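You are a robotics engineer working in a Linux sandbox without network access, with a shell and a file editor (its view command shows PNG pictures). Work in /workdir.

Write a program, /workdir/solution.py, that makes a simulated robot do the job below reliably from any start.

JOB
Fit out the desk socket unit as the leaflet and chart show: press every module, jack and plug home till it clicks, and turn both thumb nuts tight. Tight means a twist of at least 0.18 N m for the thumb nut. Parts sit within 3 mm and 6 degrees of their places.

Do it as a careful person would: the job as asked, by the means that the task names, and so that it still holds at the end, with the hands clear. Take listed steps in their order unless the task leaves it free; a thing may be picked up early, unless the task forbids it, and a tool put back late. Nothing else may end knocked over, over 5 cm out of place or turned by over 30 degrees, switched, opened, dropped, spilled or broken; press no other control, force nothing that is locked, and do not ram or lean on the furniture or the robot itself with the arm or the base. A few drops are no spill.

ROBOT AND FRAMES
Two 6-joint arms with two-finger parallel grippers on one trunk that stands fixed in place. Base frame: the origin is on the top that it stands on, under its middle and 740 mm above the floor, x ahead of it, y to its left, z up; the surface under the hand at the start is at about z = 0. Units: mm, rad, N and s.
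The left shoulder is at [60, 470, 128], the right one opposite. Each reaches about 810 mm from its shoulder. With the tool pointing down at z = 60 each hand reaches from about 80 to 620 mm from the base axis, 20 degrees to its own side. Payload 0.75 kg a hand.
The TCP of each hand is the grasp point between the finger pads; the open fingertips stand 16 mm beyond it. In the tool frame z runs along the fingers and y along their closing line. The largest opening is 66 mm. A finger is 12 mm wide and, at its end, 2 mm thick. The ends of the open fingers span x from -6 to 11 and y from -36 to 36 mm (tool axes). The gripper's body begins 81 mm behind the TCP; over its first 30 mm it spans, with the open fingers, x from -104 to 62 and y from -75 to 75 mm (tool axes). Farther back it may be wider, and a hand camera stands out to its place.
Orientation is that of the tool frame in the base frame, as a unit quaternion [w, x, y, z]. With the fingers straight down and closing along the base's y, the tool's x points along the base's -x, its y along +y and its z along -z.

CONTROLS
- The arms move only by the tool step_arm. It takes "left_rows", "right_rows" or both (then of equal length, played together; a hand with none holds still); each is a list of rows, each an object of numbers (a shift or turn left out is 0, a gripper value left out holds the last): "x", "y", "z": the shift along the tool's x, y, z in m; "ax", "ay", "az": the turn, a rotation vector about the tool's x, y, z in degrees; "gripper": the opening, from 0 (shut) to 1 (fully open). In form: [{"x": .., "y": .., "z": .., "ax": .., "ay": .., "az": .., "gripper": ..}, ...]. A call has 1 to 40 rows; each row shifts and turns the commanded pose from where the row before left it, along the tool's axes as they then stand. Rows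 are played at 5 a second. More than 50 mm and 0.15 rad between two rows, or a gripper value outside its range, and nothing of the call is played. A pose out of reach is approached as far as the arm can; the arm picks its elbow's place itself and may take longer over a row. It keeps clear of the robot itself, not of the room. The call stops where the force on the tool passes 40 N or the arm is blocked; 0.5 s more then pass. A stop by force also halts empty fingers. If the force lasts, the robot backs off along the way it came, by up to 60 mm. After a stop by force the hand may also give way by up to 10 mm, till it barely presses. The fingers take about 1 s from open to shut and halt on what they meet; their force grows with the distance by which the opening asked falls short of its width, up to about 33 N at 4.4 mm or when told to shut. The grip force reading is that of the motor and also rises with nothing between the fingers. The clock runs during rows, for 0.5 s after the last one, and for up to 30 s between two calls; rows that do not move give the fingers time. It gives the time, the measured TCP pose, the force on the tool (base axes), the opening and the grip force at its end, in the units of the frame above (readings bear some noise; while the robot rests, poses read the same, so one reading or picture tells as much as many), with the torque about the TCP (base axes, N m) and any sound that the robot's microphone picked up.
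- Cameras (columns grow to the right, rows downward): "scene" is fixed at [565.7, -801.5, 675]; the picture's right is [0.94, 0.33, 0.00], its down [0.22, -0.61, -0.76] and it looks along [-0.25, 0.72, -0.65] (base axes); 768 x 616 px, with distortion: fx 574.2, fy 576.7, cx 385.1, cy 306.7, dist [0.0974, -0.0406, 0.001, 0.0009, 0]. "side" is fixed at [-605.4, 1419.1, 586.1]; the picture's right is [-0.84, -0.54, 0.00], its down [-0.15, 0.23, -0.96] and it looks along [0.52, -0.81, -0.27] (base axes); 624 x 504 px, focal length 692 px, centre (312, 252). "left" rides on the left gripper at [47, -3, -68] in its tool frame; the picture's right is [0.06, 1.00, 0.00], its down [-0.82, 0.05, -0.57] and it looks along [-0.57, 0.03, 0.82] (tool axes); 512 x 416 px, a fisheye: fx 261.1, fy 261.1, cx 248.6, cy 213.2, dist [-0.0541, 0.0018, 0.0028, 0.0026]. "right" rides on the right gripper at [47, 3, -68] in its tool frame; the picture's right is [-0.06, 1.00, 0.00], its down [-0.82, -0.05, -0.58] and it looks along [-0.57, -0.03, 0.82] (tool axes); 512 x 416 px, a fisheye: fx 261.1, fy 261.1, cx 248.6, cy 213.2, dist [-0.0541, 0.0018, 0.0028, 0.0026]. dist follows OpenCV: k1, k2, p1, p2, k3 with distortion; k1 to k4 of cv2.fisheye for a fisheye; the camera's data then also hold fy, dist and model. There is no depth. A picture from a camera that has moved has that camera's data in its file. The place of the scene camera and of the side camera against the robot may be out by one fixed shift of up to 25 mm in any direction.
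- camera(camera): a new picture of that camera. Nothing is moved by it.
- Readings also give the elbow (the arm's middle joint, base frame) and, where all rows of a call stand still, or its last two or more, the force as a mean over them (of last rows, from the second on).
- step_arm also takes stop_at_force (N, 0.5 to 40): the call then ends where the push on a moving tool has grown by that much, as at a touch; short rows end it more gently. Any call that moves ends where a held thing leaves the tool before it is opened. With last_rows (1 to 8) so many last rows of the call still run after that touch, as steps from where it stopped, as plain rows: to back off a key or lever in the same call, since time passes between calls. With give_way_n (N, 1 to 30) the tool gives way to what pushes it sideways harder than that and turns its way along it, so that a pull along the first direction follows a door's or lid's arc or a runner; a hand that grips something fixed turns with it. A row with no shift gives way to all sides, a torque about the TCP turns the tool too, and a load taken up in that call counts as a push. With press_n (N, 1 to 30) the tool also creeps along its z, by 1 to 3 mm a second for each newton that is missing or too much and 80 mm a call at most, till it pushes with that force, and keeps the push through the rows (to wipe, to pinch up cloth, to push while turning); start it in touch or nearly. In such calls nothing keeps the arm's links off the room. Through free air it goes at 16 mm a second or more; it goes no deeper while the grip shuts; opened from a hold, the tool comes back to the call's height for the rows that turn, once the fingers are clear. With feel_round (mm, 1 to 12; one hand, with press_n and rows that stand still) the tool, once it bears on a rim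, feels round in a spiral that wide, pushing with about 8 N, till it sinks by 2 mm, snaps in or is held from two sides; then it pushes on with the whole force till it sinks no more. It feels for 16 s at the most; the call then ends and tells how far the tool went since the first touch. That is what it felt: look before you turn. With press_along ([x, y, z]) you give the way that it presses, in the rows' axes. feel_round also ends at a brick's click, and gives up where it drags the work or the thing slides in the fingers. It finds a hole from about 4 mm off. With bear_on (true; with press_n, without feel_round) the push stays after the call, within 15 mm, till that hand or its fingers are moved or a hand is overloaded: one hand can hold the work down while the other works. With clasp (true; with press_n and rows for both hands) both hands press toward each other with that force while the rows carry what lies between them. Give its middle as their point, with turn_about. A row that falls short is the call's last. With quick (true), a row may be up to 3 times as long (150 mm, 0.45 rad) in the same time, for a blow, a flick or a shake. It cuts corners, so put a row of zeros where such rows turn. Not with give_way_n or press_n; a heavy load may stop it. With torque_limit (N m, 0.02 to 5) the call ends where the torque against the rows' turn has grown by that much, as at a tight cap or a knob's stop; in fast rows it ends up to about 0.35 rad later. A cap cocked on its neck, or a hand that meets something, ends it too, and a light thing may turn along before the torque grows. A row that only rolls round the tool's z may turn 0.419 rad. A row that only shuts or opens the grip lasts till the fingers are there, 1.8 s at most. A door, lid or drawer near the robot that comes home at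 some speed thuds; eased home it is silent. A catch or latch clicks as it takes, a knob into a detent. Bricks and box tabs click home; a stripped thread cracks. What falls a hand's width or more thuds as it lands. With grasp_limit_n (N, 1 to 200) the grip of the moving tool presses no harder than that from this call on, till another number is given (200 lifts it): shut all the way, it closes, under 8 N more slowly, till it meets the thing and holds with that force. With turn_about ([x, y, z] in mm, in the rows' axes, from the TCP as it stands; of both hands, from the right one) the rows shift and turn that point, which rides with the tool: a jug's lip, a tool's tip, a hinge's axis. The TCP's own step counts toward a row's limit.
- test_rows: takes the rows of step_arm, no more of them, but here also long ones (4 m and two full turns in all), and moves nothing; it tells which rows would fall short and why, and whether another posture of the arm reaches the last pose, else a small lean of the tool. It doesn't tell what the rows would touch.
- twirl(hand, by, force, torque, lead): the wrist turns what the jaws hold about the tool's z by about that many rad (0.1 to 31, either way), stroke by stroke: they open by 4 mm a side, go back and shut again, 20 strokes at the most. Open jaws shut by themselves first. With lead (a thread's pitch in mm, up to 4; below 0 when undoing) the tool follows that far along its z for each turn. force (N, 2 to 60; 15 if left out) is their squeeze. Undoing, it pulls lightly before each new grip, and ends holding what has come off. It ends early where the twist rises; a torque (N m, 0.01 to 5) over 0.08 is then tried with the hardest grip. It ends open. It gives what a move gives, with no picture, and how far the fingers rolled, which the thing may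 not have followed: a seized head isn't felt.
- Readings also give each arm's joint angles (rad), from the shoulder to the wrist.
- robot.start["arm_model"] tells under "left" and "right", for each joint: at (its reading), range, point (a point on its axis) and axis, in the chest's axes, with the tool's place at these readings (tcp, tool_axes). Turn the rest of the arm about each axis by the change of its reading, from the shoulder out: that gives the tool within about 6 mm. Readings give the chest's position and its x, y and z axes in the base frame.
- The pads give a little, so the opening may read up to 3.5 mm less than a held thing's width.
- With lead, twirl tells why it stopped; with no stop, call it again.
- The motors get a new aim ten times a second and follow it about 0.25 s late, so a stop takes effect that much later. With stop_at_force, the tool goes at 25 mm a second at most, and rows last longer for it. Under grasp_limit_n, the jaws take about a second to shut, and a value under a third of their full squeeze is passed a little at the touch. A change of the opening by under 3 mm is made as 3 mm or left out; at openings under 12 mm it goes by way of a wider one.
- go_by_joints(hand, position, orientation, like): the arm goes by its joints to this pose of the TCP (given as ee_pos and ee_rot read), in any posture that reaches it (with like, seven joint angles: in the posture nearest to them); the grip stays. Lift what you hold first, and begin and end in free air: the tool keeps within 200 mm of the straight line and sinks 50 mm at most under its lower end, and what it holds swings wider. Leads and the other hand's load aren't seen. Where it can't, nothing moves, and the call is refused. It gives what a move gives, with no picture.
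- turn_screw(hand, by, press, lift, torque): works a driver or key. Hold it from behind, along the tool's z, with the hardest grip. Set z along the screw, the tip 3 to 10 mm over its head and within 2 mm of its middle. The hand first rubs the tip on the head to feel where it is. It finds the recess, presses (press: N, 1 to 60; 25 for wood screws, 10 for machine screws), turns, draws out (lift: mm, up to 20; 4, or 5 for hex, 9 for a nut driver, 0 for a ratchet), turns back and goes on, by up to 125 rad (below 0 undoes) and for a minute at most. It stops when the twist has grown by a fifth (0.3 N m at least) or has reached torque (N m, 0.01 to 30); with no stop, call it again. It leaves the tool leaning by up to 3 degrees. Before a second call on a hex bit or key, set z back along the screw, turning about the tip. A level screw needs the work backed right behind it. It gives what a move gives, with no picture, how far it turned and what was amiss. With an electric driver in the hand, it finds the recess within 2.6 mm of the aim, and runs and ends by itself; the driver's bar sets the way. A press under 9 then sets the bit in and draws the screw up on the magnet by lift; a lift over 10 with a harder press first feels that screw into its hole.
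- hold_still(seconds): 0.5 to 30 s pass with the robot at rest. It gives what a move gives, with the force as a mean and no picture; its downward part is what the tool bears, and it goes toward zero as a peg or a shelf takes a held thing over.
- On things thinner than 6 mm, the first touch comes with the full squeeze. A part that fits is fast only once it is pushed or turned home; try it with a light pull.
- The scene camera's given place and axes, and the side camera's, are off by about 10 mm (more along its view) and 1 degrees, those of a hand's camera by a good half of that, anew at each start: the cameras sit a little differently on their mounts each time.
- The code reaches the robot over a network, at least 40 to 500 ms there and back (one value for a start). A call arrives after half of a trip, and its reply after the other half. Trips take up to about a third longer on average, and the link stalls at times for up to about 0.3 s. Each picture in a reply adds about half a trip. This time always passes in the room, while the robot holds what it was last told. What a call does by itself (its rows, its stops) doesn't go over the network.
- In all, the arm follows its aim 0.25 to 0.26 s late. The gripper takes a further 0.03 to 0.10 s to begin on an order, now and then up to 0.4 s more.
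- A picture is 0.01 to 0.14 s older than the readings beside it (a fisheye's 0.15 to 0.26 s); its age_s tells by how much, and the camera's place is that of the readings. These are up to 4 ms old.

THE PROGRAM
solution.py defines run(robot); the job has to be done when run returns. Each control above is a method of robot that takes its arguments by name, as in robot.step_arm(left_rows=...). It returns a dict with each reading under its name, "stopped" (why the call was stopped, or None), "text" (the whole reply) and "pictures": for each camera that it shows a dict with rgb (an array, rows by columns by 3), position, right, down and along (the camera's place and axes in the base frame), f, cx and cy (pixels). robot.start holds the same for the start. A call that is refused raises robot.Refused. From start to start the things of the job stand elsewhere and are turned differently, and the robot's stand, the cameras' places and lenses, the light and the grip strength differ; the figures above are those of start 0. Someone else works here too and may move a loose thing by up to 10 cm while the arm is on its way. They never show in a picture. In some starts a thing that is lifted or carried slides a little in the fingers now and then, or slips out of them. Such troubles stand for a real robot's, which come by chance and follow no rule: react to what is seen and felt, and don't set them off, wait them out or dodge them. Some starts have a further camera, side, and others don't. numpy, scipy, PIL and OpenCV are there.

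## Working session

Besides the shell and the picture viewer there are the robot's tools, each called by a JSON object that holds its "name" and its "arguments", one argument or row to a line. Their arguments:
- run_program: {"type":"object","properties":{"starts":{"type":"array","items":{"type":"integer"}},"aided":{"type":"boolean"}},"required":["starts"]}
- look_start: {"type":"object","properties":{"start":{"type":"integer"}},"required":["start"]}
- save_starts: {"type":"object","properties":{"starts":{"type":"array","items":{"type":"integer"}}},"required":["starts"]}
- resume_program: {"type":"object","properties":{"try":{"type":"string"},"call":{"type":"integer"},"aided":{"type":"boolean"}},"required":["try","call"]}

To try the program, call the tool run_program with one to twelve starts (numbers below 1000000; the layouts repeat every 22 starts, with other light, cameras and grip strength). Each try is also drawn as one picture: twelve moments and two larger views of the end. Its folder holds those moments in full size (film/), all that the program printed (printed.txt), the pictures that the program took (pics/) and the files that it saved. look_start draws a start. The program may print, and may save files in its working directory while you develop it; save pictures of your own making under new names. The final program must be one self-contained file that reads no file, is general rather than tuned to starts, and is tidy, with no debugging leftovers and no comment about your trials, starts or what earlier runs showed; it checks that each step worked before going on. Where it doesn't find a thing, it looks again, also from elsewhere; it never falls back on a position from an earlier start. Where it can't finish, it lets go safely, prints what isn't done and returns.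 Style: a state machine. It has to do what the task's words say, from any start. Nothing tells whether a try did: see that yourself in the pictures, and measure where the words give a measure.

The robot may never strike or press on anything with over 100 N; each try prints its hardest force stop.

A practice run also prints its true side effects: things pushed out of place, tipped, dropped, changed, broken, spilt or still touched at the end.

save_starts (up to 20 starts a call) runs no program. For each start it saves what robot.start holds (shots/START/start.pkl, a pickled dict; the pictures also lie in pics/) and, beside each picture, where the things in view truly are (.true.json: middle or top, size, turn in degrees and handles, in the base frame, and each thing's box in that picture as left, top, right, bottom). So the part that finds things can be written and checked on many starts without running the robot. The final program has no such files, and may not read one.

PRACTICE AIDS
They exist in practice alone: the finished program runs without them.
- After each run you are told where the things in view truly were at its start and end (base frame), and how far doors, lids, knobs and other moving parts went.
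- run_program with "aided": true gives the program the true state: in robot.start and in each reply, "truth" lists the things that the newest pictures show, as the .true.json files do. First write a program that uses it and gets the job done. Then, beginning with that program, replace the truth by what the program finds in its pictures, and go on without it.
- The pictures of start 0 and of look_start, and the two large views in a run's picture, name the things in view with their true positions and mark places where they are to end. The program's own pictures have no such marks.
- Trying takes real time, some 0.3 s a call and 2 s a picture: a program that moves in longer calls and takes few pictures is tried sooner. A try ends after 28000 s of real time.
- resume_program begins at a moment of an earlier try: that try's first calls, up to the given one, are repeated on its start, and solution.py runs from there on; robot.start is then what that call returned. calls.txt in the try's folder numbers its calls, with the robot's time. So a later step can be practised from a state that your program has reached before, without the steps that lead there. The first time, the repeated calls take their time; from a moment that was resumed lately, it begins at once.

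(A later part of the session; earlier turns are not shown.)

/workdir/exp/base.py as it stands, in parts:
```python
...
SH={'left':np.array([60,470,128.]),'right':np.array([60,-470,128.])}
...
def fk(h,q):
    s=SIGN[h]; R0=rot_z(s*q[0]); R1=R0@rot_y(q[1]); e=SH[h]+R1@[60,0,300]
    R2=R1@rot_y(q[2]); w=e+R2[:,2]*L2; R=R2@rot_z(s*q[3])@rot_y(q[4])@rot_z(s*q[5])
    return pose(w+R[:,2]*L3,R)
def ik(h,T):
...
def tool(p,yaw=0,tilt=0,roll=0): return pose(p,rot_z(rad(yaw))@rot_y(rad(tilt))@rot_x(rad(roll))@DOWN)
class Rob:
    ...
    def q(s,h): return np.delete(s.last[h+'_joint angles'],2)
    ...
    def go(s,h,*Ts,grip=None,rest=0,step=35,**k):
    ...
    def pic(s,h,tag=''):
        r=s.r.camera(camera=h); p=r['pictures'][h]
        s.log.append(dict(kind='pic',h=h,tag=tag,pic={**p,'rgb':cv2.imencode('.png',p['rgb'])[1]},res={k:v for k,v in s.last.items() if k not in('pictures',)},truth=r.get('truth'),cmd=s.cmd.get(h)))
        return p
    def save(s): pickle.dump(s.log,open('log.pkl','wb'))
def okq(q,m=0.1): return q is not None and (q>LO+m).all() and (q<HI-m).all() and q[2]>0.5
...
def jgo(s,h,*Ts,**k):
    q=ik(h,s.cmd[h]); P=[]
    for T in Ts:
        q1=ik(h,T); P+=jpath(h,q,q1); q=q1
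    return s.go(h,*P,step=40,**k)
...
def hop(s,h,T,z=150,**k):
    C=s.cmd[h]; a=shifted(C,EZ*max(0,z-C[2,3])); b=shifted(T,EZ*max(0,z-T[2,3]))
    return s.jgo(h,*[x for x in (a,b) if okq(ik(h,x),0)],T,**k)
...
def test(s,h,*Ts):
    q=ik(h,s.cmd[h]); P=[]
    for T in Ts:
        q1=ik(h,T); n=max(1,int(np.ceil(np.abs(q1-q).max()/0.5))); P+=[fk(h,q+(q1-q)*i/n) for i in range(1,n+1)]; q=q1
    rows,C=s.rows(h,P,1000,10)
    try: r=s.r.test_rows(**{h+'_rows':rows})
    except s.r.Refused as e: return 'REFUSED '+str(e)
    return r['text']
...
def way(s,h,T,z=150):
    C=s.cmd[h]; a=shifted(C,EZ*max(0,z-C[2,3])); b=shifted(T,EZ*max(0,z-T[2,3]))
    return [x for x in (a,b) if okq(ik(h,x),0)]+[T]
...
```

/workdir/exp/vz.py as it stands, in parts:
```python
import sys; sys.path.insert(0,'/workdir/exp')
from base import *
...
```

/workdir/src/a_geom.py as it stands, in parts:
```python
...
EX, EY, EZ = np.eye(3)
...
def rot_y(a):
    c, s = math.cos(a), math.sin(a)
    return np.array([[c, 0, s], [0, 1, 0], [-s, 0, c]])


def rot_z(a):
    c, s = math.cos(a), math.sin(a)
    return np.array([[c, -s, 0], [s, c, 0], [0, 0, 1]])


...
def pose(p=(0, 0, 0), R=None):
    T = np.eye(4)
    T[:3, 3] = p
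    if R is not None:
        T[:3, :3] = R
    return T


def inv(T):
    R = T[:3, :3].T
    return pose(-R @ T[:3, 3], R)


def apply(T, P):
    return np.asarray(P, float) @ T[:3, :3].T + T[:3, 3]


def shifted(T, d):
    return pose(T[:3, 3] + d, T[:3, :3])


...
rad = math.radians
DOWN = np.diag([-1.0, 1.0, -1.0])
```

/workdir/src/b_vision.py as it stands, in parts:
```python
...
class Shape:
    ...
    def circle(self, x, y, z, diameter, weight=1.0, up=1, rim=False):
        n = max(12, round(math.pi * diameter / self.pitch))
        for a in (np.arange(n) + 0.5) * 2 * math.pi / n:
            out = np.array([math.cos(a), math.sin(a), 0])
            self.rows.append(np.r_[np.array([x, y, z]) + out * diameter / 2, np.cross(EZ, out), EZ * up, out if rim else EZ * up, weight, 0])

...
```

{"name": "run_program", "arguments": {
  "starts": [0]
}}

```text
start 0: the program ran to its end; ended at 289 s after 512 calls; force stops 0; side effects: none; picture: runs/006_start0/film.png
truly, at the start (base frame, mm): top frame middle [445.0, -15.0, 17.0], turned -90.0 degrees; switch module middle [444.0, -270.0, 24.0], turned -92.0 degrees; socket module middle [434.0, 233.0, 21.0], turned 162.0 degrees; socket module middle [464.0, -457.0, 21.0], turned 51.0 degrees; charging module middle [73.0, 151.0, 21.0], turned -139.0 degrees; jack carrier middle [453.0, -371.0, 21.0], turned -135.0 degrees; jack carrier middle [415.0, 333.0, 21.0], turned 125.0 degrees; blank module middle [104.0, 253.0, 21.0], turned -152.0 degrees; network jack middle [339.0, 371.0, 9.0], turned 66.0 degrees; video jack middle [292.0, 197.0, 9.0], turned 101.0 degrees; network jack middle [198.0, 174.0, 9.0], turned 64.0 degrees; audio jack middle [142.0, -95.0, 9.0], turned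 -145.0 degrees; memory stick middle [235.0, 5.0, 40.0], turned -90.0 degrees; receiver dongle middle [283.0, -248.0, 4.0], turned 116.0 degrees; video dongle middle [235.0, -95.0, 50.0], turned -90.0 degrees; phone charger middle [322.0, -352.0, 12.0], turned 32.0 degrees
truly, at the end (base frame, mm): top frame middle [445.0, -15.0, 17.0], turned -90.0 degrees; switch module middle [444.0, -270.0, 24.0], turned -92.0 degrees; socket module middle [434.0, 233.0, 21.0], turned 162.0 degrees; socket module middle [464.0, -457.0, 21.0], turned 51.0 degrees; charging module middle [73.0, 151.0, 21.0], turned -139.0 degrees; jack carrier middle [453.0, -371.0, 21.0], turned -135.0 degrees; jack carrier middle [415.0, 333.0, 21.0], turned 125.0 degrees; blank module middle [104.0, 253.0, 21.0], turned -152.0 degrees; network jack middle [339.0, 371.0, 9.0], turned 66.0 degrees; video jack middle [292.0, 197.0, 9.0], turned 101.0 degrees; network jack middle [198.0, 174.0, 9.0], turned 64.0 degrees; audio jack middle [142.0, -95.0, 9.0], turned -145.0 degrees; memory stick middle [235.0, 5.0, 40.0], turned -90.0 degrees; receiver dongle middle [283.0, -248.0, 4.0], turned 116.0 degrees; video dongle middle [235.0, -95.0, 50.0], turned -90.0 degrees; phone charger middle [322.0, -352.0, 12.0], turned 32.0 degrees
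'every row is in reach' 0.75
"left hand would fall short: row 6 (row 6: the arm would meet the robot's body; short by 3.0 mm and 0.052 rad; no clear posture reaches the last pose from here; it does with the tool turned by [-0.262, -0.017, 0.017] rad about the base axes)" 0.5
"left hand would fall short: row 2 (row 2: the arm would meet the robot's body; short by 20.0 mm and 0.07 rad; no clear posture reaches the last pose from here; it does with the tool turned by [-0.052, 0.262, 0.0] rad about the base axes)" 0.37
"left hand would fall short: row 2 (row 2: the arm would meet the robot's body; short by 50.0 mm and 0.14 rad; no clear posture reaches the last pose from here; it does with the tool turned by [-0.052, 0.262, 0.0] rad about the base axes)" 0.38
"left hand would fall short: row 4 (row 4: the arm would meet the robot's body; short by 49.0 mm and 0.436 rad; no clear posture reaches the last pose from here; it does with the tool turned by [0.0, 0.262, 0.0] rad about the base axes)" 0.36
"left hand would fall short: row 2 (row 2: the arm would meet the robot's body; short by 92.0 mm and 0.244 rad; no clear posture reaches the last pose from here; it does with the tool turned by [0.0, 0.524, 0.0] rad about the base axes)" 0.3
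"left hand would fall short: row 2 (row 2: the arm would meet the robot's body; short by 18.0 mm and 0.017 rad; no clear posture reaches the last pose from here)" 0.35
t: 11.8
left_ee_pos: [318.3, 203.5, 154.5]
left_ee_rot: [-0.005, 0.001, 1.0, 0.006]
left_ft_force: [-2.1, 1.6, -0.9]
left_torque: [-0.06, -0.05, 0.03] ight_joint angles: [0.279, -0.361, 0.0, 1.878, 0.012, 1.634, 0.281]
right_elbow: [11.0, -483.9, 430.1]
chest position: [0.1, 0.0, 128.0]
chest axes: [[1.0, 0.0, 0.0], [0.0, 1.0, 0.0], [0.0, 0.0, 1.0]]
[318.3, 203.1, 151.5] 13.4
real 198.2500765323639
```

```bash
cd /workdir; python3 - <<'EOF'
import sys; sys.path.insert(0,'/workdir/exp')
from vz import *
cmd,D=pickle.load(open('runs/006_start0/reach.pkl','rb'))
im=np.full((700,1500,3),255,np.uint8)
import collections
print(collections.Counter(re.sub(r'[-\d\.]+','#',t)[:110] for T,t in D).most_common(8))
for T,t in D:
    ok='every row' in t; q=ik('left',T)
    c=(0,160,0) if ok else ((0,0,255) if 'no clear posture' in t else (255,0,0))
    w=apply(T,[0,0,-200])
    p=(int(650-T[1,3]),int(450-T[0,3])); d=-T[:3,0]*14
    cv2.circle(im,p,2,c,-1); cv2.line(im,p,(int(p[0]-d[1]),int(p[1]-d[0])),c)
    cv2.circle(im,(int(760+(q[2]-.5)*250),int(350-(q[4]-1.2)*280)),3,c,-1)
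cv2.circle(im,(180,390),8,(0,0,0),-1); cv2.circle(im,(650,450),8,(0,0,0),-1)
cv2.imwrite('v/a.png',im)
EOF
```

```text
[('every row is in reach', 256), ("left hand would fall short: row # (row #: the arm would meet the robot's body; short by # mm and # rad; no cle", 119), ("left hand would fall short: row #, # (row #: the arm would meet the robot's body; short by # mm and # rad; no ", 76), ("left hand would fall short: row #, #, # (row #: the arm would meet the robot's body; short by # mm and # rad; ", 34), ("left hand would fall short: row #, #, #, # (row #: the arm would meet the robot's body; short by # mm and # ra", 13), ("left hand would fall short: row #, # (row #: the arm would meet the robot's body; short by # mm and # rad; ano", 1), ("left hand would fall short: row #, #, #, #, # (row #: the arm would meet the robot's body; short by # mm and #", 1)]
```

View /workdir/v/a.png

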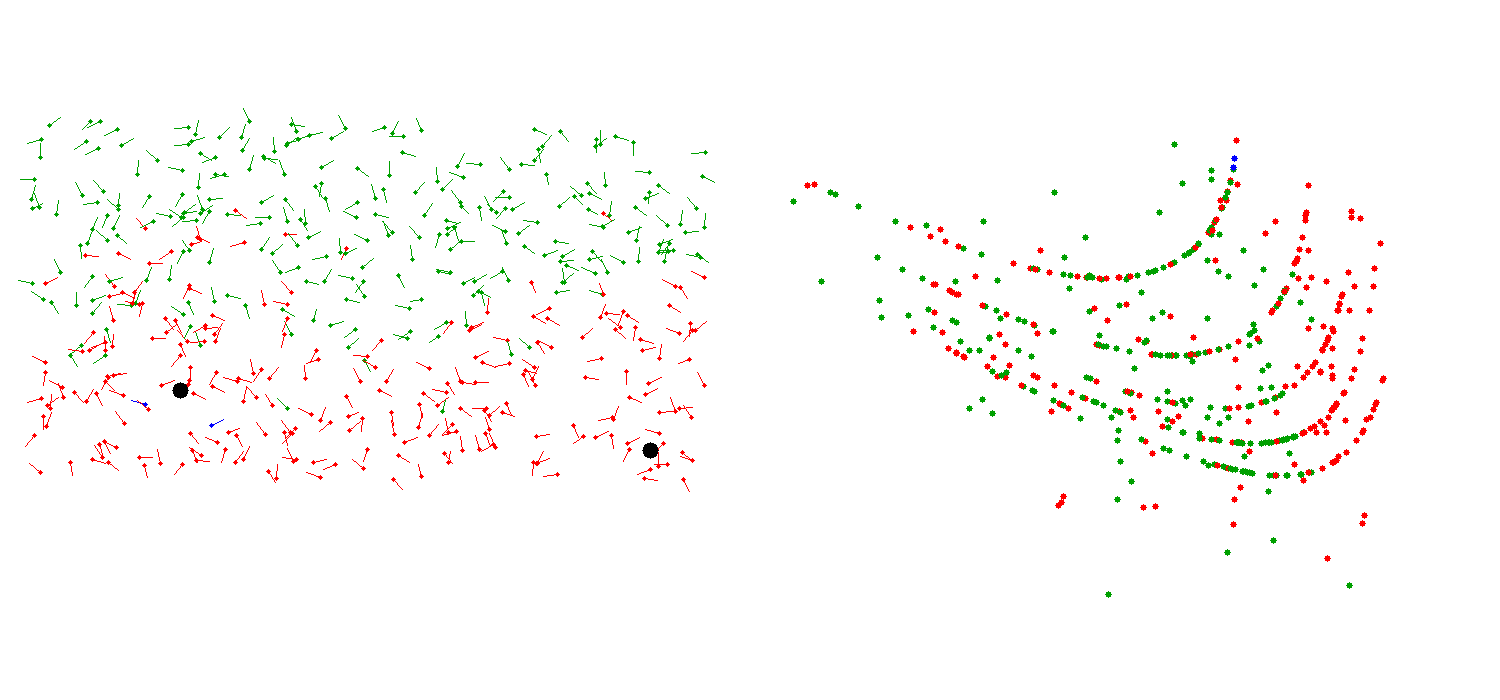

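```bash
cd /workdir; python3 - <<'EOF'
import sys; sys.path.insert(0,'/workdir/exp')
from vz import *
cmd,D=pickle.load(open('runs/006_start0/reach.pkl','rb'))
im=np.full((600,1500,3),255,np.uint8)
for T,t in D:
    ok='every row' in t; q=ik('left',T)
    if not 130<T[1,3]<330: continue
    c=(0,160,0) if ok else (0,0,255)
    a=T[:3,3]; b=apply(T,[0,0,-200]); e=apply(T,[-100,0,-100]); m=apply(T,[0,0,-100])
    f=lambda p:(int((p[0]+130)*1.4+(0 if ok else 750)),int(590-p[2]*1.4))
    cv2.line(im,f(a),f(b),c); cv2.circle(im,f(a),2,c,-1); cv2.circle(im,f(e),2,(0,0,0),-1)
    if a[0]<120 and ok: print('ok',a,T[:3,2],-T[:3,0])
for o in (0,750): cv2.circle(im,(int(130*1.4+o),int(590-128*1.4)),6,(255,0,0),-1); cv2.circle(im,(int(190*1.4+o),int(590-128*1.4)),6,(255,0,0),1)
cv2.imwrite('v/a.png',im)
k=0
for T,t in D:
    if 130<T[1,3]<330 and T[0,3]<60 and 'every' not in t and k<14: k+=1; print(T[:3,3],T[:3,2],t[28:].replace("the arm would meet the robot's body",'BODY').replace('no clear posture reaches the last pose from here','NO'))
EOF
```

```text
ok [111.45 242.78 200.  ] [ 0.  0. -1.] [ 0.29  0.96 -0.  ]
ok [118.04 239.49 120.  ] [ 0.  0. -1.] [-0.58  0.81 -0.  ]
ok [ 89.52 285.34 120.  ] [-0.32 -0.2  -0.93] [-0.79 -0.49  0.37]
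ok [ 95.86 138.57  40.  ] [-0.34 -0.09 -0.93] [ 0.9   0.25 -0.36]
ok [ 38.6 207.7  15. ] [-0.55  0.2  -0.81] [ 0.76 -0.28 -0.59]
ok [113.55 211.83  15.  ] [-0.4   0.5  -0.77] [-0.48  0.6   0.64]
ok [102.58 301.45  70.  ] [ 0.  0. -1.] [ 0.63 -0.78 -0.  ]
[ 20.5  160.79  70.  ] [ 0.5   0.16 -0.85] row 3, 4, 5 (row 3: BODY; short by 35.0 mm and 0.14 rad; NO)
[ 25.95 197.25 120.  ] [ 0.  0. -1.] row 4, 5 (row 4: BODY; short by 49.0 mm and 0.541 rad; NO; it does with the tool turned by [-0.035, 0.524, 0.0] rad about the base axes)
[ 56.99 226.96  40.  ] [ 0.  0. -1.] row 2 (row 2: BODY; short by 70.0 mm and 0.401 rad; NO; it does with the tool turned by [0.332, 0.419, 0.0] rad about the base axes)
[ -0.7  187.27  40.  ] [-0.02 -0.   -1.  ] row 3, 4 (row 3: BODY; short by 56.0 mm and 0.14 rad; NO)
[-27.55 329.45 120.  ] [ 0.  0. -1.] row 3, 4, 5, 6 (row 3: BODY; short by 25.0 mm and 0.279 rad; NO)
[ 14.78 220.85  40.  ] [ 0.  0. -1.] row 2, 3 (row 2: BODY; short by 22.0 mm and 0.0 rad; NO)
[-14.68 314.2  120.  ] [-0.21  0.43 -0.88] row 4, 5, 6 (row 4: BODY; short by 14.0 mm and 0.14 rad; NO; it does with the tool turned by [-0.209, 0.419, 0.244] rad about the base axes)
[ 22.13 231.86  70.  ] [ 0.  0. -1.] row 2, 3 (row 2: BODY; short by 17.0 mm and 0.017 rad; NO; it does with the tool turned by [-0.227, 0.471, 0.0] rad about the base axes)
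[ 29.44 329.74  15.  ] [-0.27  0.12 -0.95] row 2 (row 2: BODY; short by 43.0 mm and 0.052 rad; NO)
[ 37.03 147.62  40.  ] [ 0.1   0.32 -0.94] row 2 (row 2: BODY; short by 115.0 mm and 0.454 rad; NO)
[ 39.36 165.77 120.  ] [ 0.  0. -1.] row 2 (row 2: BODY; short by 91.0 mm and 0.611 rad; NO; it does with the tool turned by [-0.279, 0.436, 0.0] rad about the base axes)
[  0.07 282.58  40.  ] [-0.37  0.09 -0.93] row 4, 5 (row 4: BODY; short by 6.0 mm and 0.052 rad; NO; it does with the tool turned by [-0.122, 0.227, 0.07] rad about the base axes)
[ -3.59 205.78  40.  ] [ 0.  0. -1.] row 2, 3 (row 2: BODY; short by 36.0 mm and 0.175 rad; NO)
[ 17.22 201.65  40.  ] [ 0.  0. -1.] row 3, 4 (row 3: BODY; short by 45.0 mm and 0.14 rad; NO)
```

View /workdir/v/a.png

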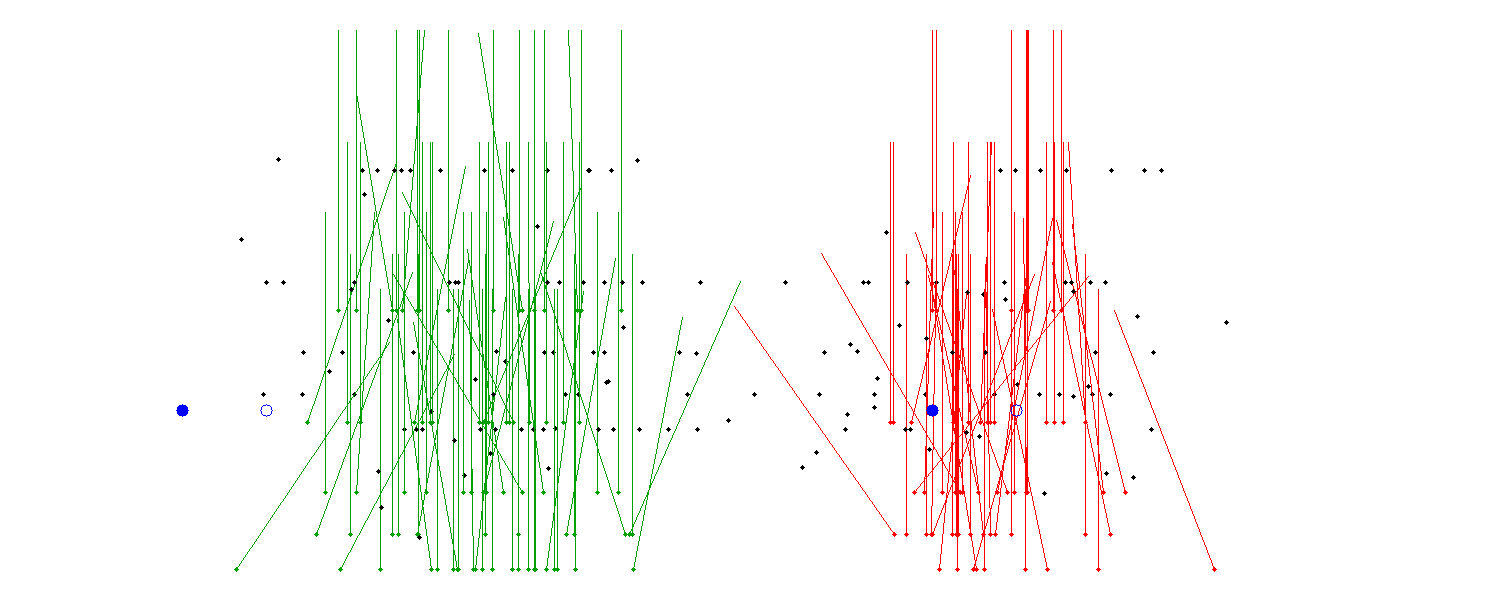

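```bash
cd /workdir; cat > solution.py <<'EOF'
import sys; sys.path.insert(0,'/workdir/exp')
from base import *
def run(robot):
    R=Rob(robot); t0=time.time()
    R.hop('right',tool([300,-400,250]))
    R.hop('left',tool([330,250,150],-40))
    rng=np.random.default_rng(robot.start['left_ee_pos'][0].__int__()); D=[]
    h='left'
    def probe(T0,d,n=36):
        q=ik(h,R.cmd[h]); q1=ik(h,T0)
        if not okq(q1) or q1[4]<.3: return
        P=[fk(h,q+(q1-q)*i/4) for i in range(1,5)]
        for i in range(1,n+1):
            T=shifted(T0,d*i); qq=ik(h,T)
            if not okq(qq,0.06) or qq[4]<.2 or np.abs(qq-q1).max()>.3: break
            q1=qq; P.append(T)
        if len(P)<20: return
        rows,C=R.rows(h,P,1000,10)
        try: t=robot.test_rows(left_rows=rows)['text']
        except robot.Refused as e: t='REFUSED'+str(e)
        D.append((P,t))
    while len(D)<260:
        tilt=rng.choice([0,rng.uniform(0,50),rng.uniform(0,50),rng.uniform(-30,0)]); az=rng.uniform(-50,50)
        Rm=rot_z(rad(az))@rot_y(rad(tilt))@rot_z(rng.uniform(-np.pi,np.pi))@DOWN
        w=np.array([rng.uniform(215,220),rng.uniform(-60,620),0]); p=w+Rm[:,2]*200; p[2]=rng.choice([10,30,60,120,200])
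        probe(pose(p,Rm),-EX*4)
    pickle.dump(D,open('reach.pkl','wb'))
    print('real',time.time()-t0)
EOF
```

```text
(no output)
```

{"name": "run_program", "arguments": {
  "starts": [0,1],
  "aided": true
}}

```text
start 0: the program ran to its end; ended at 152 s after 262 calls; force stops 0; side effects: none; picture: runs/007_start0/film.png
truly, at the start (base frame, mm): top frame middle [445.0, -15.0, 17.0], turned -90.0 degrees; switch module middle [444.0, -270.0, 24.0], turned -92.0 degrees; socket module middle [434.0, 233.0, 21.0], turned 162.0 degrees; socket module middle [464.0, -457.0, 21.0], turned 51.0 degrees; charging module middle [73.0, 151.0, 21.0], turned -139.0 degrees; jack carrier middle [453.0, -371.0, 21.0], turned -135.0 degrees; jack carrier middle [415.0, 333.0, 21.0], turned 125.0 degrees; blank module middle [104.0, 253.0, 21.0], turned -152.0 degrees; network jack middle [339.0, 371.0, 9.0], turned 66.0 degrees; video jack middle [292.0, 197.0, 9.0], turned 101.0 degrees; network jack middle [198.0, 174.0, 9.0], turned 64.0 degrees; audio jack middle [142.0, -95.0, 9.0], turned -145.0 degrees; memory stick middle [235.0, 5.0, 40.0], turned -90.0 degrees; receiver dongle middle [283.0, -248.0, 4.0], turned 116.0 degrees; video dongle middle [235.0, -95.0, 50.0], turned -90.0 degrees; phone charger middle [322.0, -352.0, 12.0], turned 32.0 degrees
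truly, at the end (base frame, mm): top frame middle [445.0, -15.0, 17.0], turned -90.0 degrees; switch module middle [444.0, -270.0, 24.0], turned -92.0 degrees; socket module middle [434.0, 233.0, 21.0], turned 162.0 degrees; socket module middle [464.0, -457.0, 21.0], turned 51.0 degrees; charging module middle [73.0, 151.0, 21.0], turned -139.0 degrees; jack carrier middle [453.0, -371.0, 21.0], turned -135.0 degrees; jack carrier middle [415.0, 333.0, 21.0], turned 125.0 degrees; blank module middle [104.0, 253.0, 21.0], turned -152.0 degrees; network jack middle [339.0, 371.0, 9.0], turned 66.0 degrees; video jack middle [292.0, 197.0, 9.0], turned 101.0 degrees; network jack middle [198.0, 174.0, 9.0], turned 64.0 degrees; audio jack middle [142.0, -95.0, 9.0], turned -145.0 degrees; memory stick middle [235.0, 5.0, 40.0], turned -90.0 degrees; receiver dongle middle [283.0, -248.0, 4.0], turned 116.0 degrees; video dongle middle [235.0, -95.0, 50.0], turned -90.0 degrees; phone charger middle [322.0, -352.0, 12.0], turned 32.0 degrees
real 193.9137442111969

start 1: the program ran to its end; ended at 118 s after 262 calls; force stops 0; side effects: none; picture: runs/007_start1/film.png
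truly, at the start (base frame, mm): top frame middle [445.0, -15.0, 17.0], turned -90.0 degrees; switch module middle [256.0, -467.0, 24.0], turned -109.0 degrees; socket module middle [293.0, 339.0, 21.0], turned 134.0 degrees; socket module middle [353.0, -508.0, 21.0], turned -53.0 degrees; charging module middle [428.0, 439.0, 21.0], turned 77.0 degrees; jack carrier middle [276.0, -346.0, 21.0], turned -108.0 degrees; jack carrier middle [327.0, 461.0, 21.0], turned 166.0 degrees; blank module middle [423.0, 232.0, 21.0], turned -6.0 degrees; network jack middle [178.0, 63.0, 9.0], turned 136.0 degrees; video jack middle [277.0, -36.0, 9.0], turned 76.0 degrees; network jack middle [273.0, 150.0, 9.0], turned 83.0 degrees; audio jack middle [118.0, 223.0, 9.0], turned -25.0 degrees; memory stick middle [235.0, 5.0, 40.0], turned -90.0 degrees; receiver dongle middle [347.0, -101.0, 8.0], turned 92.0 degrees; video dongle middle [235.0, -95.0, 50.0], turned -90.0 degrees; phone charger middle [432.0, -380.0, 12.0], turned 113.0 degrees
truly, at the end (base frame, mm): top frame middle [445.0, -15.0, 17.0], turned -90.0 degrees; switch module middle [256.0, -467.0, 24.0], turned -109.0 degrees; socket module middle [293.0, 339.0, 21.0], turned 134.0 degrees; socket module middle [353.0, -508.0, 21.0], turned -53.0 degrees; charging module middle [428.0, 439.0, 21.0], turned 77.0 degrees; jack carrier middle [276.0, -346.0, 21.0], turned -108.0 degrees; jack carrier middle [327.0, 461.0, 21.0], turned 166.0 degrees; blank module middle [423.0, 232.0, 21.0], turned -6.0 degrees; network jack middle [178.0, 63.0, 9.0], turned 136.0 degrees; video jack middle [277.0, -36.0, 9.0], turned 76.0 degrees; network jack middle [273.0, 150.0, 9.0], turned 83.0 degrees; audio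 jack middle [118.0, 223.0, 9.0], turned -25.0 degrees; memory stick middle [235.0, 5.0, 40.0], turned -90.0 degrees; receiver dongle middle [347.0, -101.0, 8.0], turned 92.0 degrees; video dongle middle [235.0, -95.0, 50.0], turned -90.0 degrees; phone charger middle [432.0, -380.0, 12.0], turned 113.0 degrees
real 182.88323521614075
```

```bash
cd /workdir; cat > exp/reach.py <<'EOF'
from vz import *
def load():
    B=[];OK=[]
    for r in ('007_start0','007_start1'):
        for P,t in pickle.load(open(f'runs/{r}/reach.pkl','rb')):
            m=re.search(r'fall short: row (\d+)',t)
            if m and 'body' in t:
                k=int(m.group(1))-1
                if k>=5: B.append(P[k])
            elif 'every' in t: OK.append(P[-1])
    return B,OK
if __name__=='__main__':
    B,OK=load(); print(len(B),len(OK))
    im=np.full((760,1500,3),255,np.uint8)
    for S,c in ((B,(0,0,255)),(OK,(0,160,0))):
      for T in S:
        w=apply(T,[0,0,-200]); tl=math.degrees(math.asin(-T[0,2]))
        cc=c if abs(tl)>1 or c[1] else (255,0,0)
        cv2.circle(im,(int(700-w[1]),int(380-w[0]*1.5)),2,cc,-1)
        if 130<w[1]<280:
            cv2.circle(im,(int(1000+tl*6),int(380-w[0]*1.5)),2,cc,-1)
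            cv2.circle(im,(int(700+w[2]*1.5),int(750-w[0]*1.5)),2,cc,-1)
    for x in (50,100,150,200): cv2.line(im,(0,int(380-x*1.5)),(1500,int(380-x*1.5)),(200,200,200)); cv2.line(im,(700,int(750-x*1.5)),(1500,int(750-x*1.5)),(200,200,200))
    for y in (0,235,470): cv2.line(im,(700-y,0),(700-y,380),(200,200,200))
    cv2.imwrite('v/a.png',im)
EOF
python3 exp/reach.py
```

```text
421 19
```

View /workdir/v/a.png

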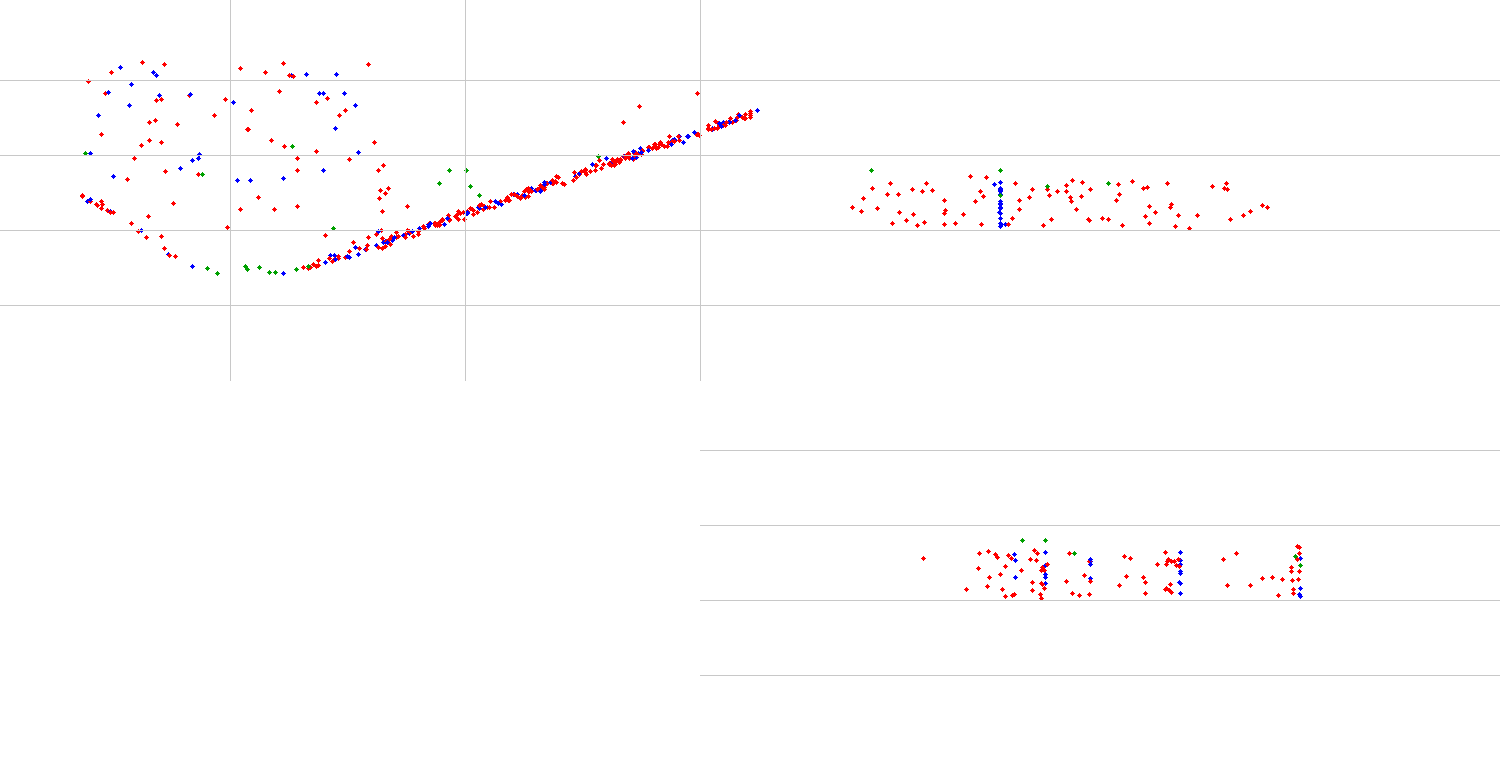

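```bash
cd /workdir; python3 - <<'EOF'
import sys; sys.path.insert(0,'/workdir/exp')
from reach import *
B,OK=load()
q=np.array([ik('left',T) for T in B]); print('q0 in', np.percentile(q[q[:,0]>1.3,0],[1,10,50,90]), 'out',np.sort(q[q[:,0]<-1,0]))
for T,qq in zip(B,q):
    if -1.1<qq[0]<1.33:
        a=-qq[0]; L=inv(pose(SH['left']*(1,1,0),rot_z(a)))@T
        f=lambda p: apply(L,p).round().astype(int)
        if np.random.rand()<.3: print(qq,'tcp',f([0,0,0]),'blk',f([-100,0,-100]),'cam',f([55,0,-90]),'w',f([0,0,-200]))
EOF
cat > solution.py <<'EOF'
import sys; sys.path.insert(0,'/workdir/exp')
from base import *
def run(robot):
    R=Rob(robot); t0=time.time()
    R.hop('left',tool([300,400,250]))
    R.hop('right',tool([300,-400,250]))
    q=ik('right',tool([380,-470,100]))
    for sg in (1,-1):
        P=[fk('right',q)]+[fk('right',q+np.array([sg*(.9+.015*i),0,0,0,0,0])) for i in range(36)]
        print(sg,robot.test_rows(right_rows=R.rows('right',P,1000,10)[0])['text'][:60])
    things={'left':[('usb',73,151,42),('stick',235,5,64),('plug',151,-9,25)],
            'right':[('green',142,-95,18),('nut',121,-142,12),('receiver',283,-248,10),('charger',322,-352,23),('switch',444,-270,48),('bcarrier',453,-371,42),('rsocket',464,-457,42),('video',235,-95,84),('stud',345,-201,62)]}
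    def attempt(h,T,z,tag,**k):
        W=R.way(h,T,z)
        if not okq(ik(h,T)) or 'every' not in R.test(h,*W): return False
        R.jgo(h,*W,rest=1,**k)
        if tag: R.pic(h,tag)
        return True
    for h,s in (('left',1),('right',-1)):
        for p,yaw,tilt in [((300,110,170),0,0),((330,140,150),-s*80,0),((330,120,150),s*50,10),((260,60,130),-s*30,-15),((400,170,130),s*20,15),((250,200,200),-s*100,-20)]:
            attempt(h,tool((p[0],s*p[1]-15,p[2]),yaw,tilt),150,'cal')
        for name,x,y,z in things[h]:
            n=0
            az=math.degrees(math.atan2(y-s*470,x-60))
            for dyaw,tilt in [(-140,-8),(-75,-20),(0,-25),(75,-20),(140,-8)]:
                for lean in (0,15,25,35):
                    T=tool((x,y,z+(34 if z>30 else 36)),az+dyaw,tilt)@pose((-4,0,0)); T[:3,:3]=rot_y(rad(lean))@T[:3,:3]
                    if x>400 and abs((az+dyaw+180)%360-180)<40: T=tool((x-15,y,z+40),az+dyaw,tilt)
                    q=ik(h,T)
                    if not okq(q) or q[0]>1.32 or min(apply(T,[[62,75,-81],[62,-75,-81],[-104,0,-81]])[:,2])<92: continue
                    if attempt(h,T,140 if n==0 else 0,name): n+=1; break
        attempt(h,tool([250,s*330,130],-s*60),150,'')
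        for g in (1,.75,.5,.25,0,1):
            R.go(h,R.cmd[h],grip=g,rest=5); R.pic(h,'fingers')
        attempt(h,tool([300,s*400,250]),150,'')
    for yaw,g in ((0,1),(45,1),(-45,.5),(-90,1),(-135,0),(-180,.5),(90,0),(90,.5)):
        if not attempt('left',tool([290,110,215],yaw),150,'',grip=g): continue
        R.go('left',R.cmd['left'],rest=3)
        for p,tilt in (((290,-75,190),-50),((290,-40,130),-45)):
            attempt('right',tool(p,90,tilt),130,'other')
    R.save(); print('real',time.time()-t0,t0)
EOF
```

```text
q0 in [1.32 1.35 1.35 1.37] out [-1.21 -1.2  -1.18 -1.18 -1.18 -1.17 -1.17 -1.17 -1.17 -1.17 -1.17 -1.17 -1.17 -1.17 -1.17 -1.16 -1.16 -1.16 -1.16 -1.15 -1.15 -1.15 -1.15 -1.14 -1.09 -1.03]
[ 1.32 -0.47  2.76 -0.27  0.73 -1.98] tcp [171  36  30] blk [102 -62 105] cam [189  64 130] w [143   0 225]
[ 0.61 -0.44  2.73  0.    0.69 -1.21] tcp [184   0  30] blk [203 -93 134] cam [150  51 116] w [152   0 228]
[-0.52 -0.28  2.69 -0.07  0.75 -2.27] tcp [171  10  10] blk [105 -68 108] cam [210  46 101] w [175   0 210]
[ 0.41 -0.53  2.65 -0.    1.02  2.37] tcp [156   0  60] blk [ 85  70 160] cam [195 -38 150] w [156   0 260]
[-0.83 -0.64  2.72 -0.15  1.12  0.31] tcp [118  28  60] blk [221  37 157] cam [ 70   2 150] w [130   0 258]
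[-0.99 -0.51  2.76 -0.    0.89 -0.1 ] tcp [139   0  30] blk [238 -10 130] cam [ 84   5 120] w [139   0 230]
[-0.47 -0.33  2.73 -0.    0.74  2.81] tcp [161   0  10] blk [ 66  33 110] cam [213 -18 100] w [161   0 210]
[ 1.16 -0.12  2.77  1.09  0.77  1.05] tcp [ 174 -123   10] blk [132  11  30] cam [ 190 -107  113] w [164   0 168]
[ 0.94 -0.36  2.78 -0.77  0.79  1.16] tcp [163  98  30] blk [238  95 150] cam [111  29  90] w [148   0 203]
[0.75 0.08 2.65 1.25 0.88 1.83] tcp [ 211 -145   10] blk [111 -58  58] cam [262 -88  83] w [205   0 147]
[ 0.79 -0.28  2.69 -0.    0.73  1.  ] tcp [176   0  10] blk [230  84 110] cam [146 -46 100] w [176   0 210]
[ 1.17 -0.29  2.7  -0.62  0.84 -0.89] tcp [173  86  30] blk [196 -45  79] cam [160  95 134] w [172   0 211]
[-0.85 -0.35  2.66 -0.    0.84 -0.81] tcp [176   0  30] blk [244 -73 130] cam [138  40 120] w [176   0 230]
[-0.55 -0.92  2.62 -0.    1.45  1.98] tcp [ 95   0 120] blk [ 55  92 220] cam [116 -51 210] w [ 95   0 320]
[ 0.03 -0.67  2.73 -0.    1.08 -0.18] tcp [125   0  60] blk [224 -18 160] cam [ 71  10 150] w [125   0 260]
[ 0.75 -0.51  2.64  0.    0.98 -1.13] tcp [166   0  60] blk [206 -90 161] cam [140  50 149] w [160   0 260]
[ 1.08 -0.26  2.7  -0.33  0.69 -2.41] tcp [184  41  10] blk [ 91 -24  94] cam [229  47 105] w [175   0 205]
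[-0.41 -0.49  2.63 -0.01  0.96 -1.37] tcp [172   2  60] blk [187 -97 160] cam [158  55 150] w [164   0 260]
[ 0.78 -0.55  2.67 -0.    1.03 -0.78] tcp [151   0  60] blk [222 -71 160] cam [112  39 150] w [151   0 260]
[ 1.31 -0.54  2.66 -0.    1.02  2.02] tcp [153   0  60] blk [110  90 160] cam [177 -50 150] w [153   0 260]
[ 0.77 -0.36  2.7   0.34  0.94  0.01] tcp [146 -54  30] blk [253  -6 110] cam [102 -41 125] w [166   0 221]
[ 0.49 -0.5   2.63 -0.    1.01 -1.11] tcp [163   0  60] blk [208 -90 160] cam [139  49 150] w [163   0 260]
```

{"name": "run_program", "arguments": {
  "starts": [0],
  "aided": true
}}

```text
start 0: the program ran to its end; ended at 615 s after 318 calls; force stops 0; side effects: none; picture: runs/008_start0/film.png
truly, at the start (base frame, mm): top frame middle [445.0, -15.0, 17.0], turned -90.0 degrees; switch module middle [444.0, -270.0, 24.0], turned -92.0 degrees; socket module middle [434.0, 233.0, 21.0], turned 162.0 degrees; socket module middle [464.0, -457.0, 21.0], turned 51.0 degrees; charging module middle [73.0, 151.0, 21.0], turned -139.0 degrees; jack carrier middle [453.0, -371.0, 21.0], turned -135.0 degrees; jack carrier middle [415.0, 333.0, 21.0], turned 125.0 degrees; blank module middle [104.0, 253.0, 21.0], turned -152.0 degrees; network jack middle [339.0, 371.0, 9.0], turned 66.0 degrees; video jack middle [292.0, 197.0, 9.0], turned 101.0 degrees; network jack middle [198.0, 174.0, 9.0], turned 64.0 degrees; audio jack middle [142.0, -95.0, 9.0], turned -145.0 degrees; memory stick middle [235.0, 5.0, 40.0], turned -90.0 degrees; receiver dongle middle [283.0, -248.0, 4.0], turned 116.0 degrees; video dongle middle [235.0, -95.0, 50.0], turned -90.0 degrees; phone charger middle [322.0, -352.0,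 12.0], turned 32.0 degrees
truly, at the end (base frame, mm): top frame middle [445.0, -15.0, 17.0], turned -90.0 degrees; switch module middle [444.0, -270.0, 24.0], turned -92.0 degrees; socket module middle [434.0, 233.0, 21.0], turned 162.0 degrees; socket module middle [464.0, -457.0, 21.0], turned 51.0 degrees; charging module middle [66.0, 169.0, 21.0], turned -110.0 degrees; jack carrier middle [453.0, -371.0, 21.0], turned -135.0 degrees; jack carrier middle [415.0, 333.0, 21.0], turned 125.0 degrees; blank module middle [104.0, 253.0, 21.0], turned -152.0 degrees; network jack middle [339.0, 371.0, 9.0], turned 66.0 degrees; video jack middle [292.0, 197.0, 9.0], turned 101.0 degrees; network jack middle [198.0, 174.0, 9.0], turned 64.0 degrees; audio jack middle [142.0, -95.0, 9.0], turned -145.0 degrees; memory stick middle [235.0, 5.0, 40.0], turned -90.0 degrees; receiver dongle middle [283.0, -248.0, 4.0], turned 116.0 degrees; video dongle middle [235.0, -95.0, 50.0], turned -90.0 degrees; phone charger middle [322.0, -352.0, 12.0], turned 32.0 degrees
1 right hand would fall short: row 32, 33, 34, 35, 36, 37 (row
-1 right hand would fall short: row 19, 20, 21, 22, 23, 24, 25,
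real 458.9385244846344 1798242554.9127283
```

```bash
cd /workdir; ls; ls src exp runs; wc -l src/* exp/*.py
```

```text
exp
pics
runs
shots
solution.py
src
start0
util.py
v
exp:
__pycache__
ba.py
base.py
fix.py
fix0.pkl
fix2.py
fix3.pkl
fix3.py
kin.py
reach.py
unitP.pkl
vz.py

runs:
003_start0
004_start0
004_start10
005_start0
005_start22
006_start0
007_start0
007_start1
008_start0

src:
__pycache__
a_geom.py
b_vision.py
      0 src/__pycache__
     76 src/a_geom.py
    302 src/b_vision.py
     30 exp/ba.py
     87 exp/base.py
     55 exp/fix.py
     16 exp/fix2.py
     15 exp/fix3.py
     38 exp/kin.py
     25 exp/reach.py
     33 exp/vz.py
    677 totalwc: src/__pycache__: Is a directory
```

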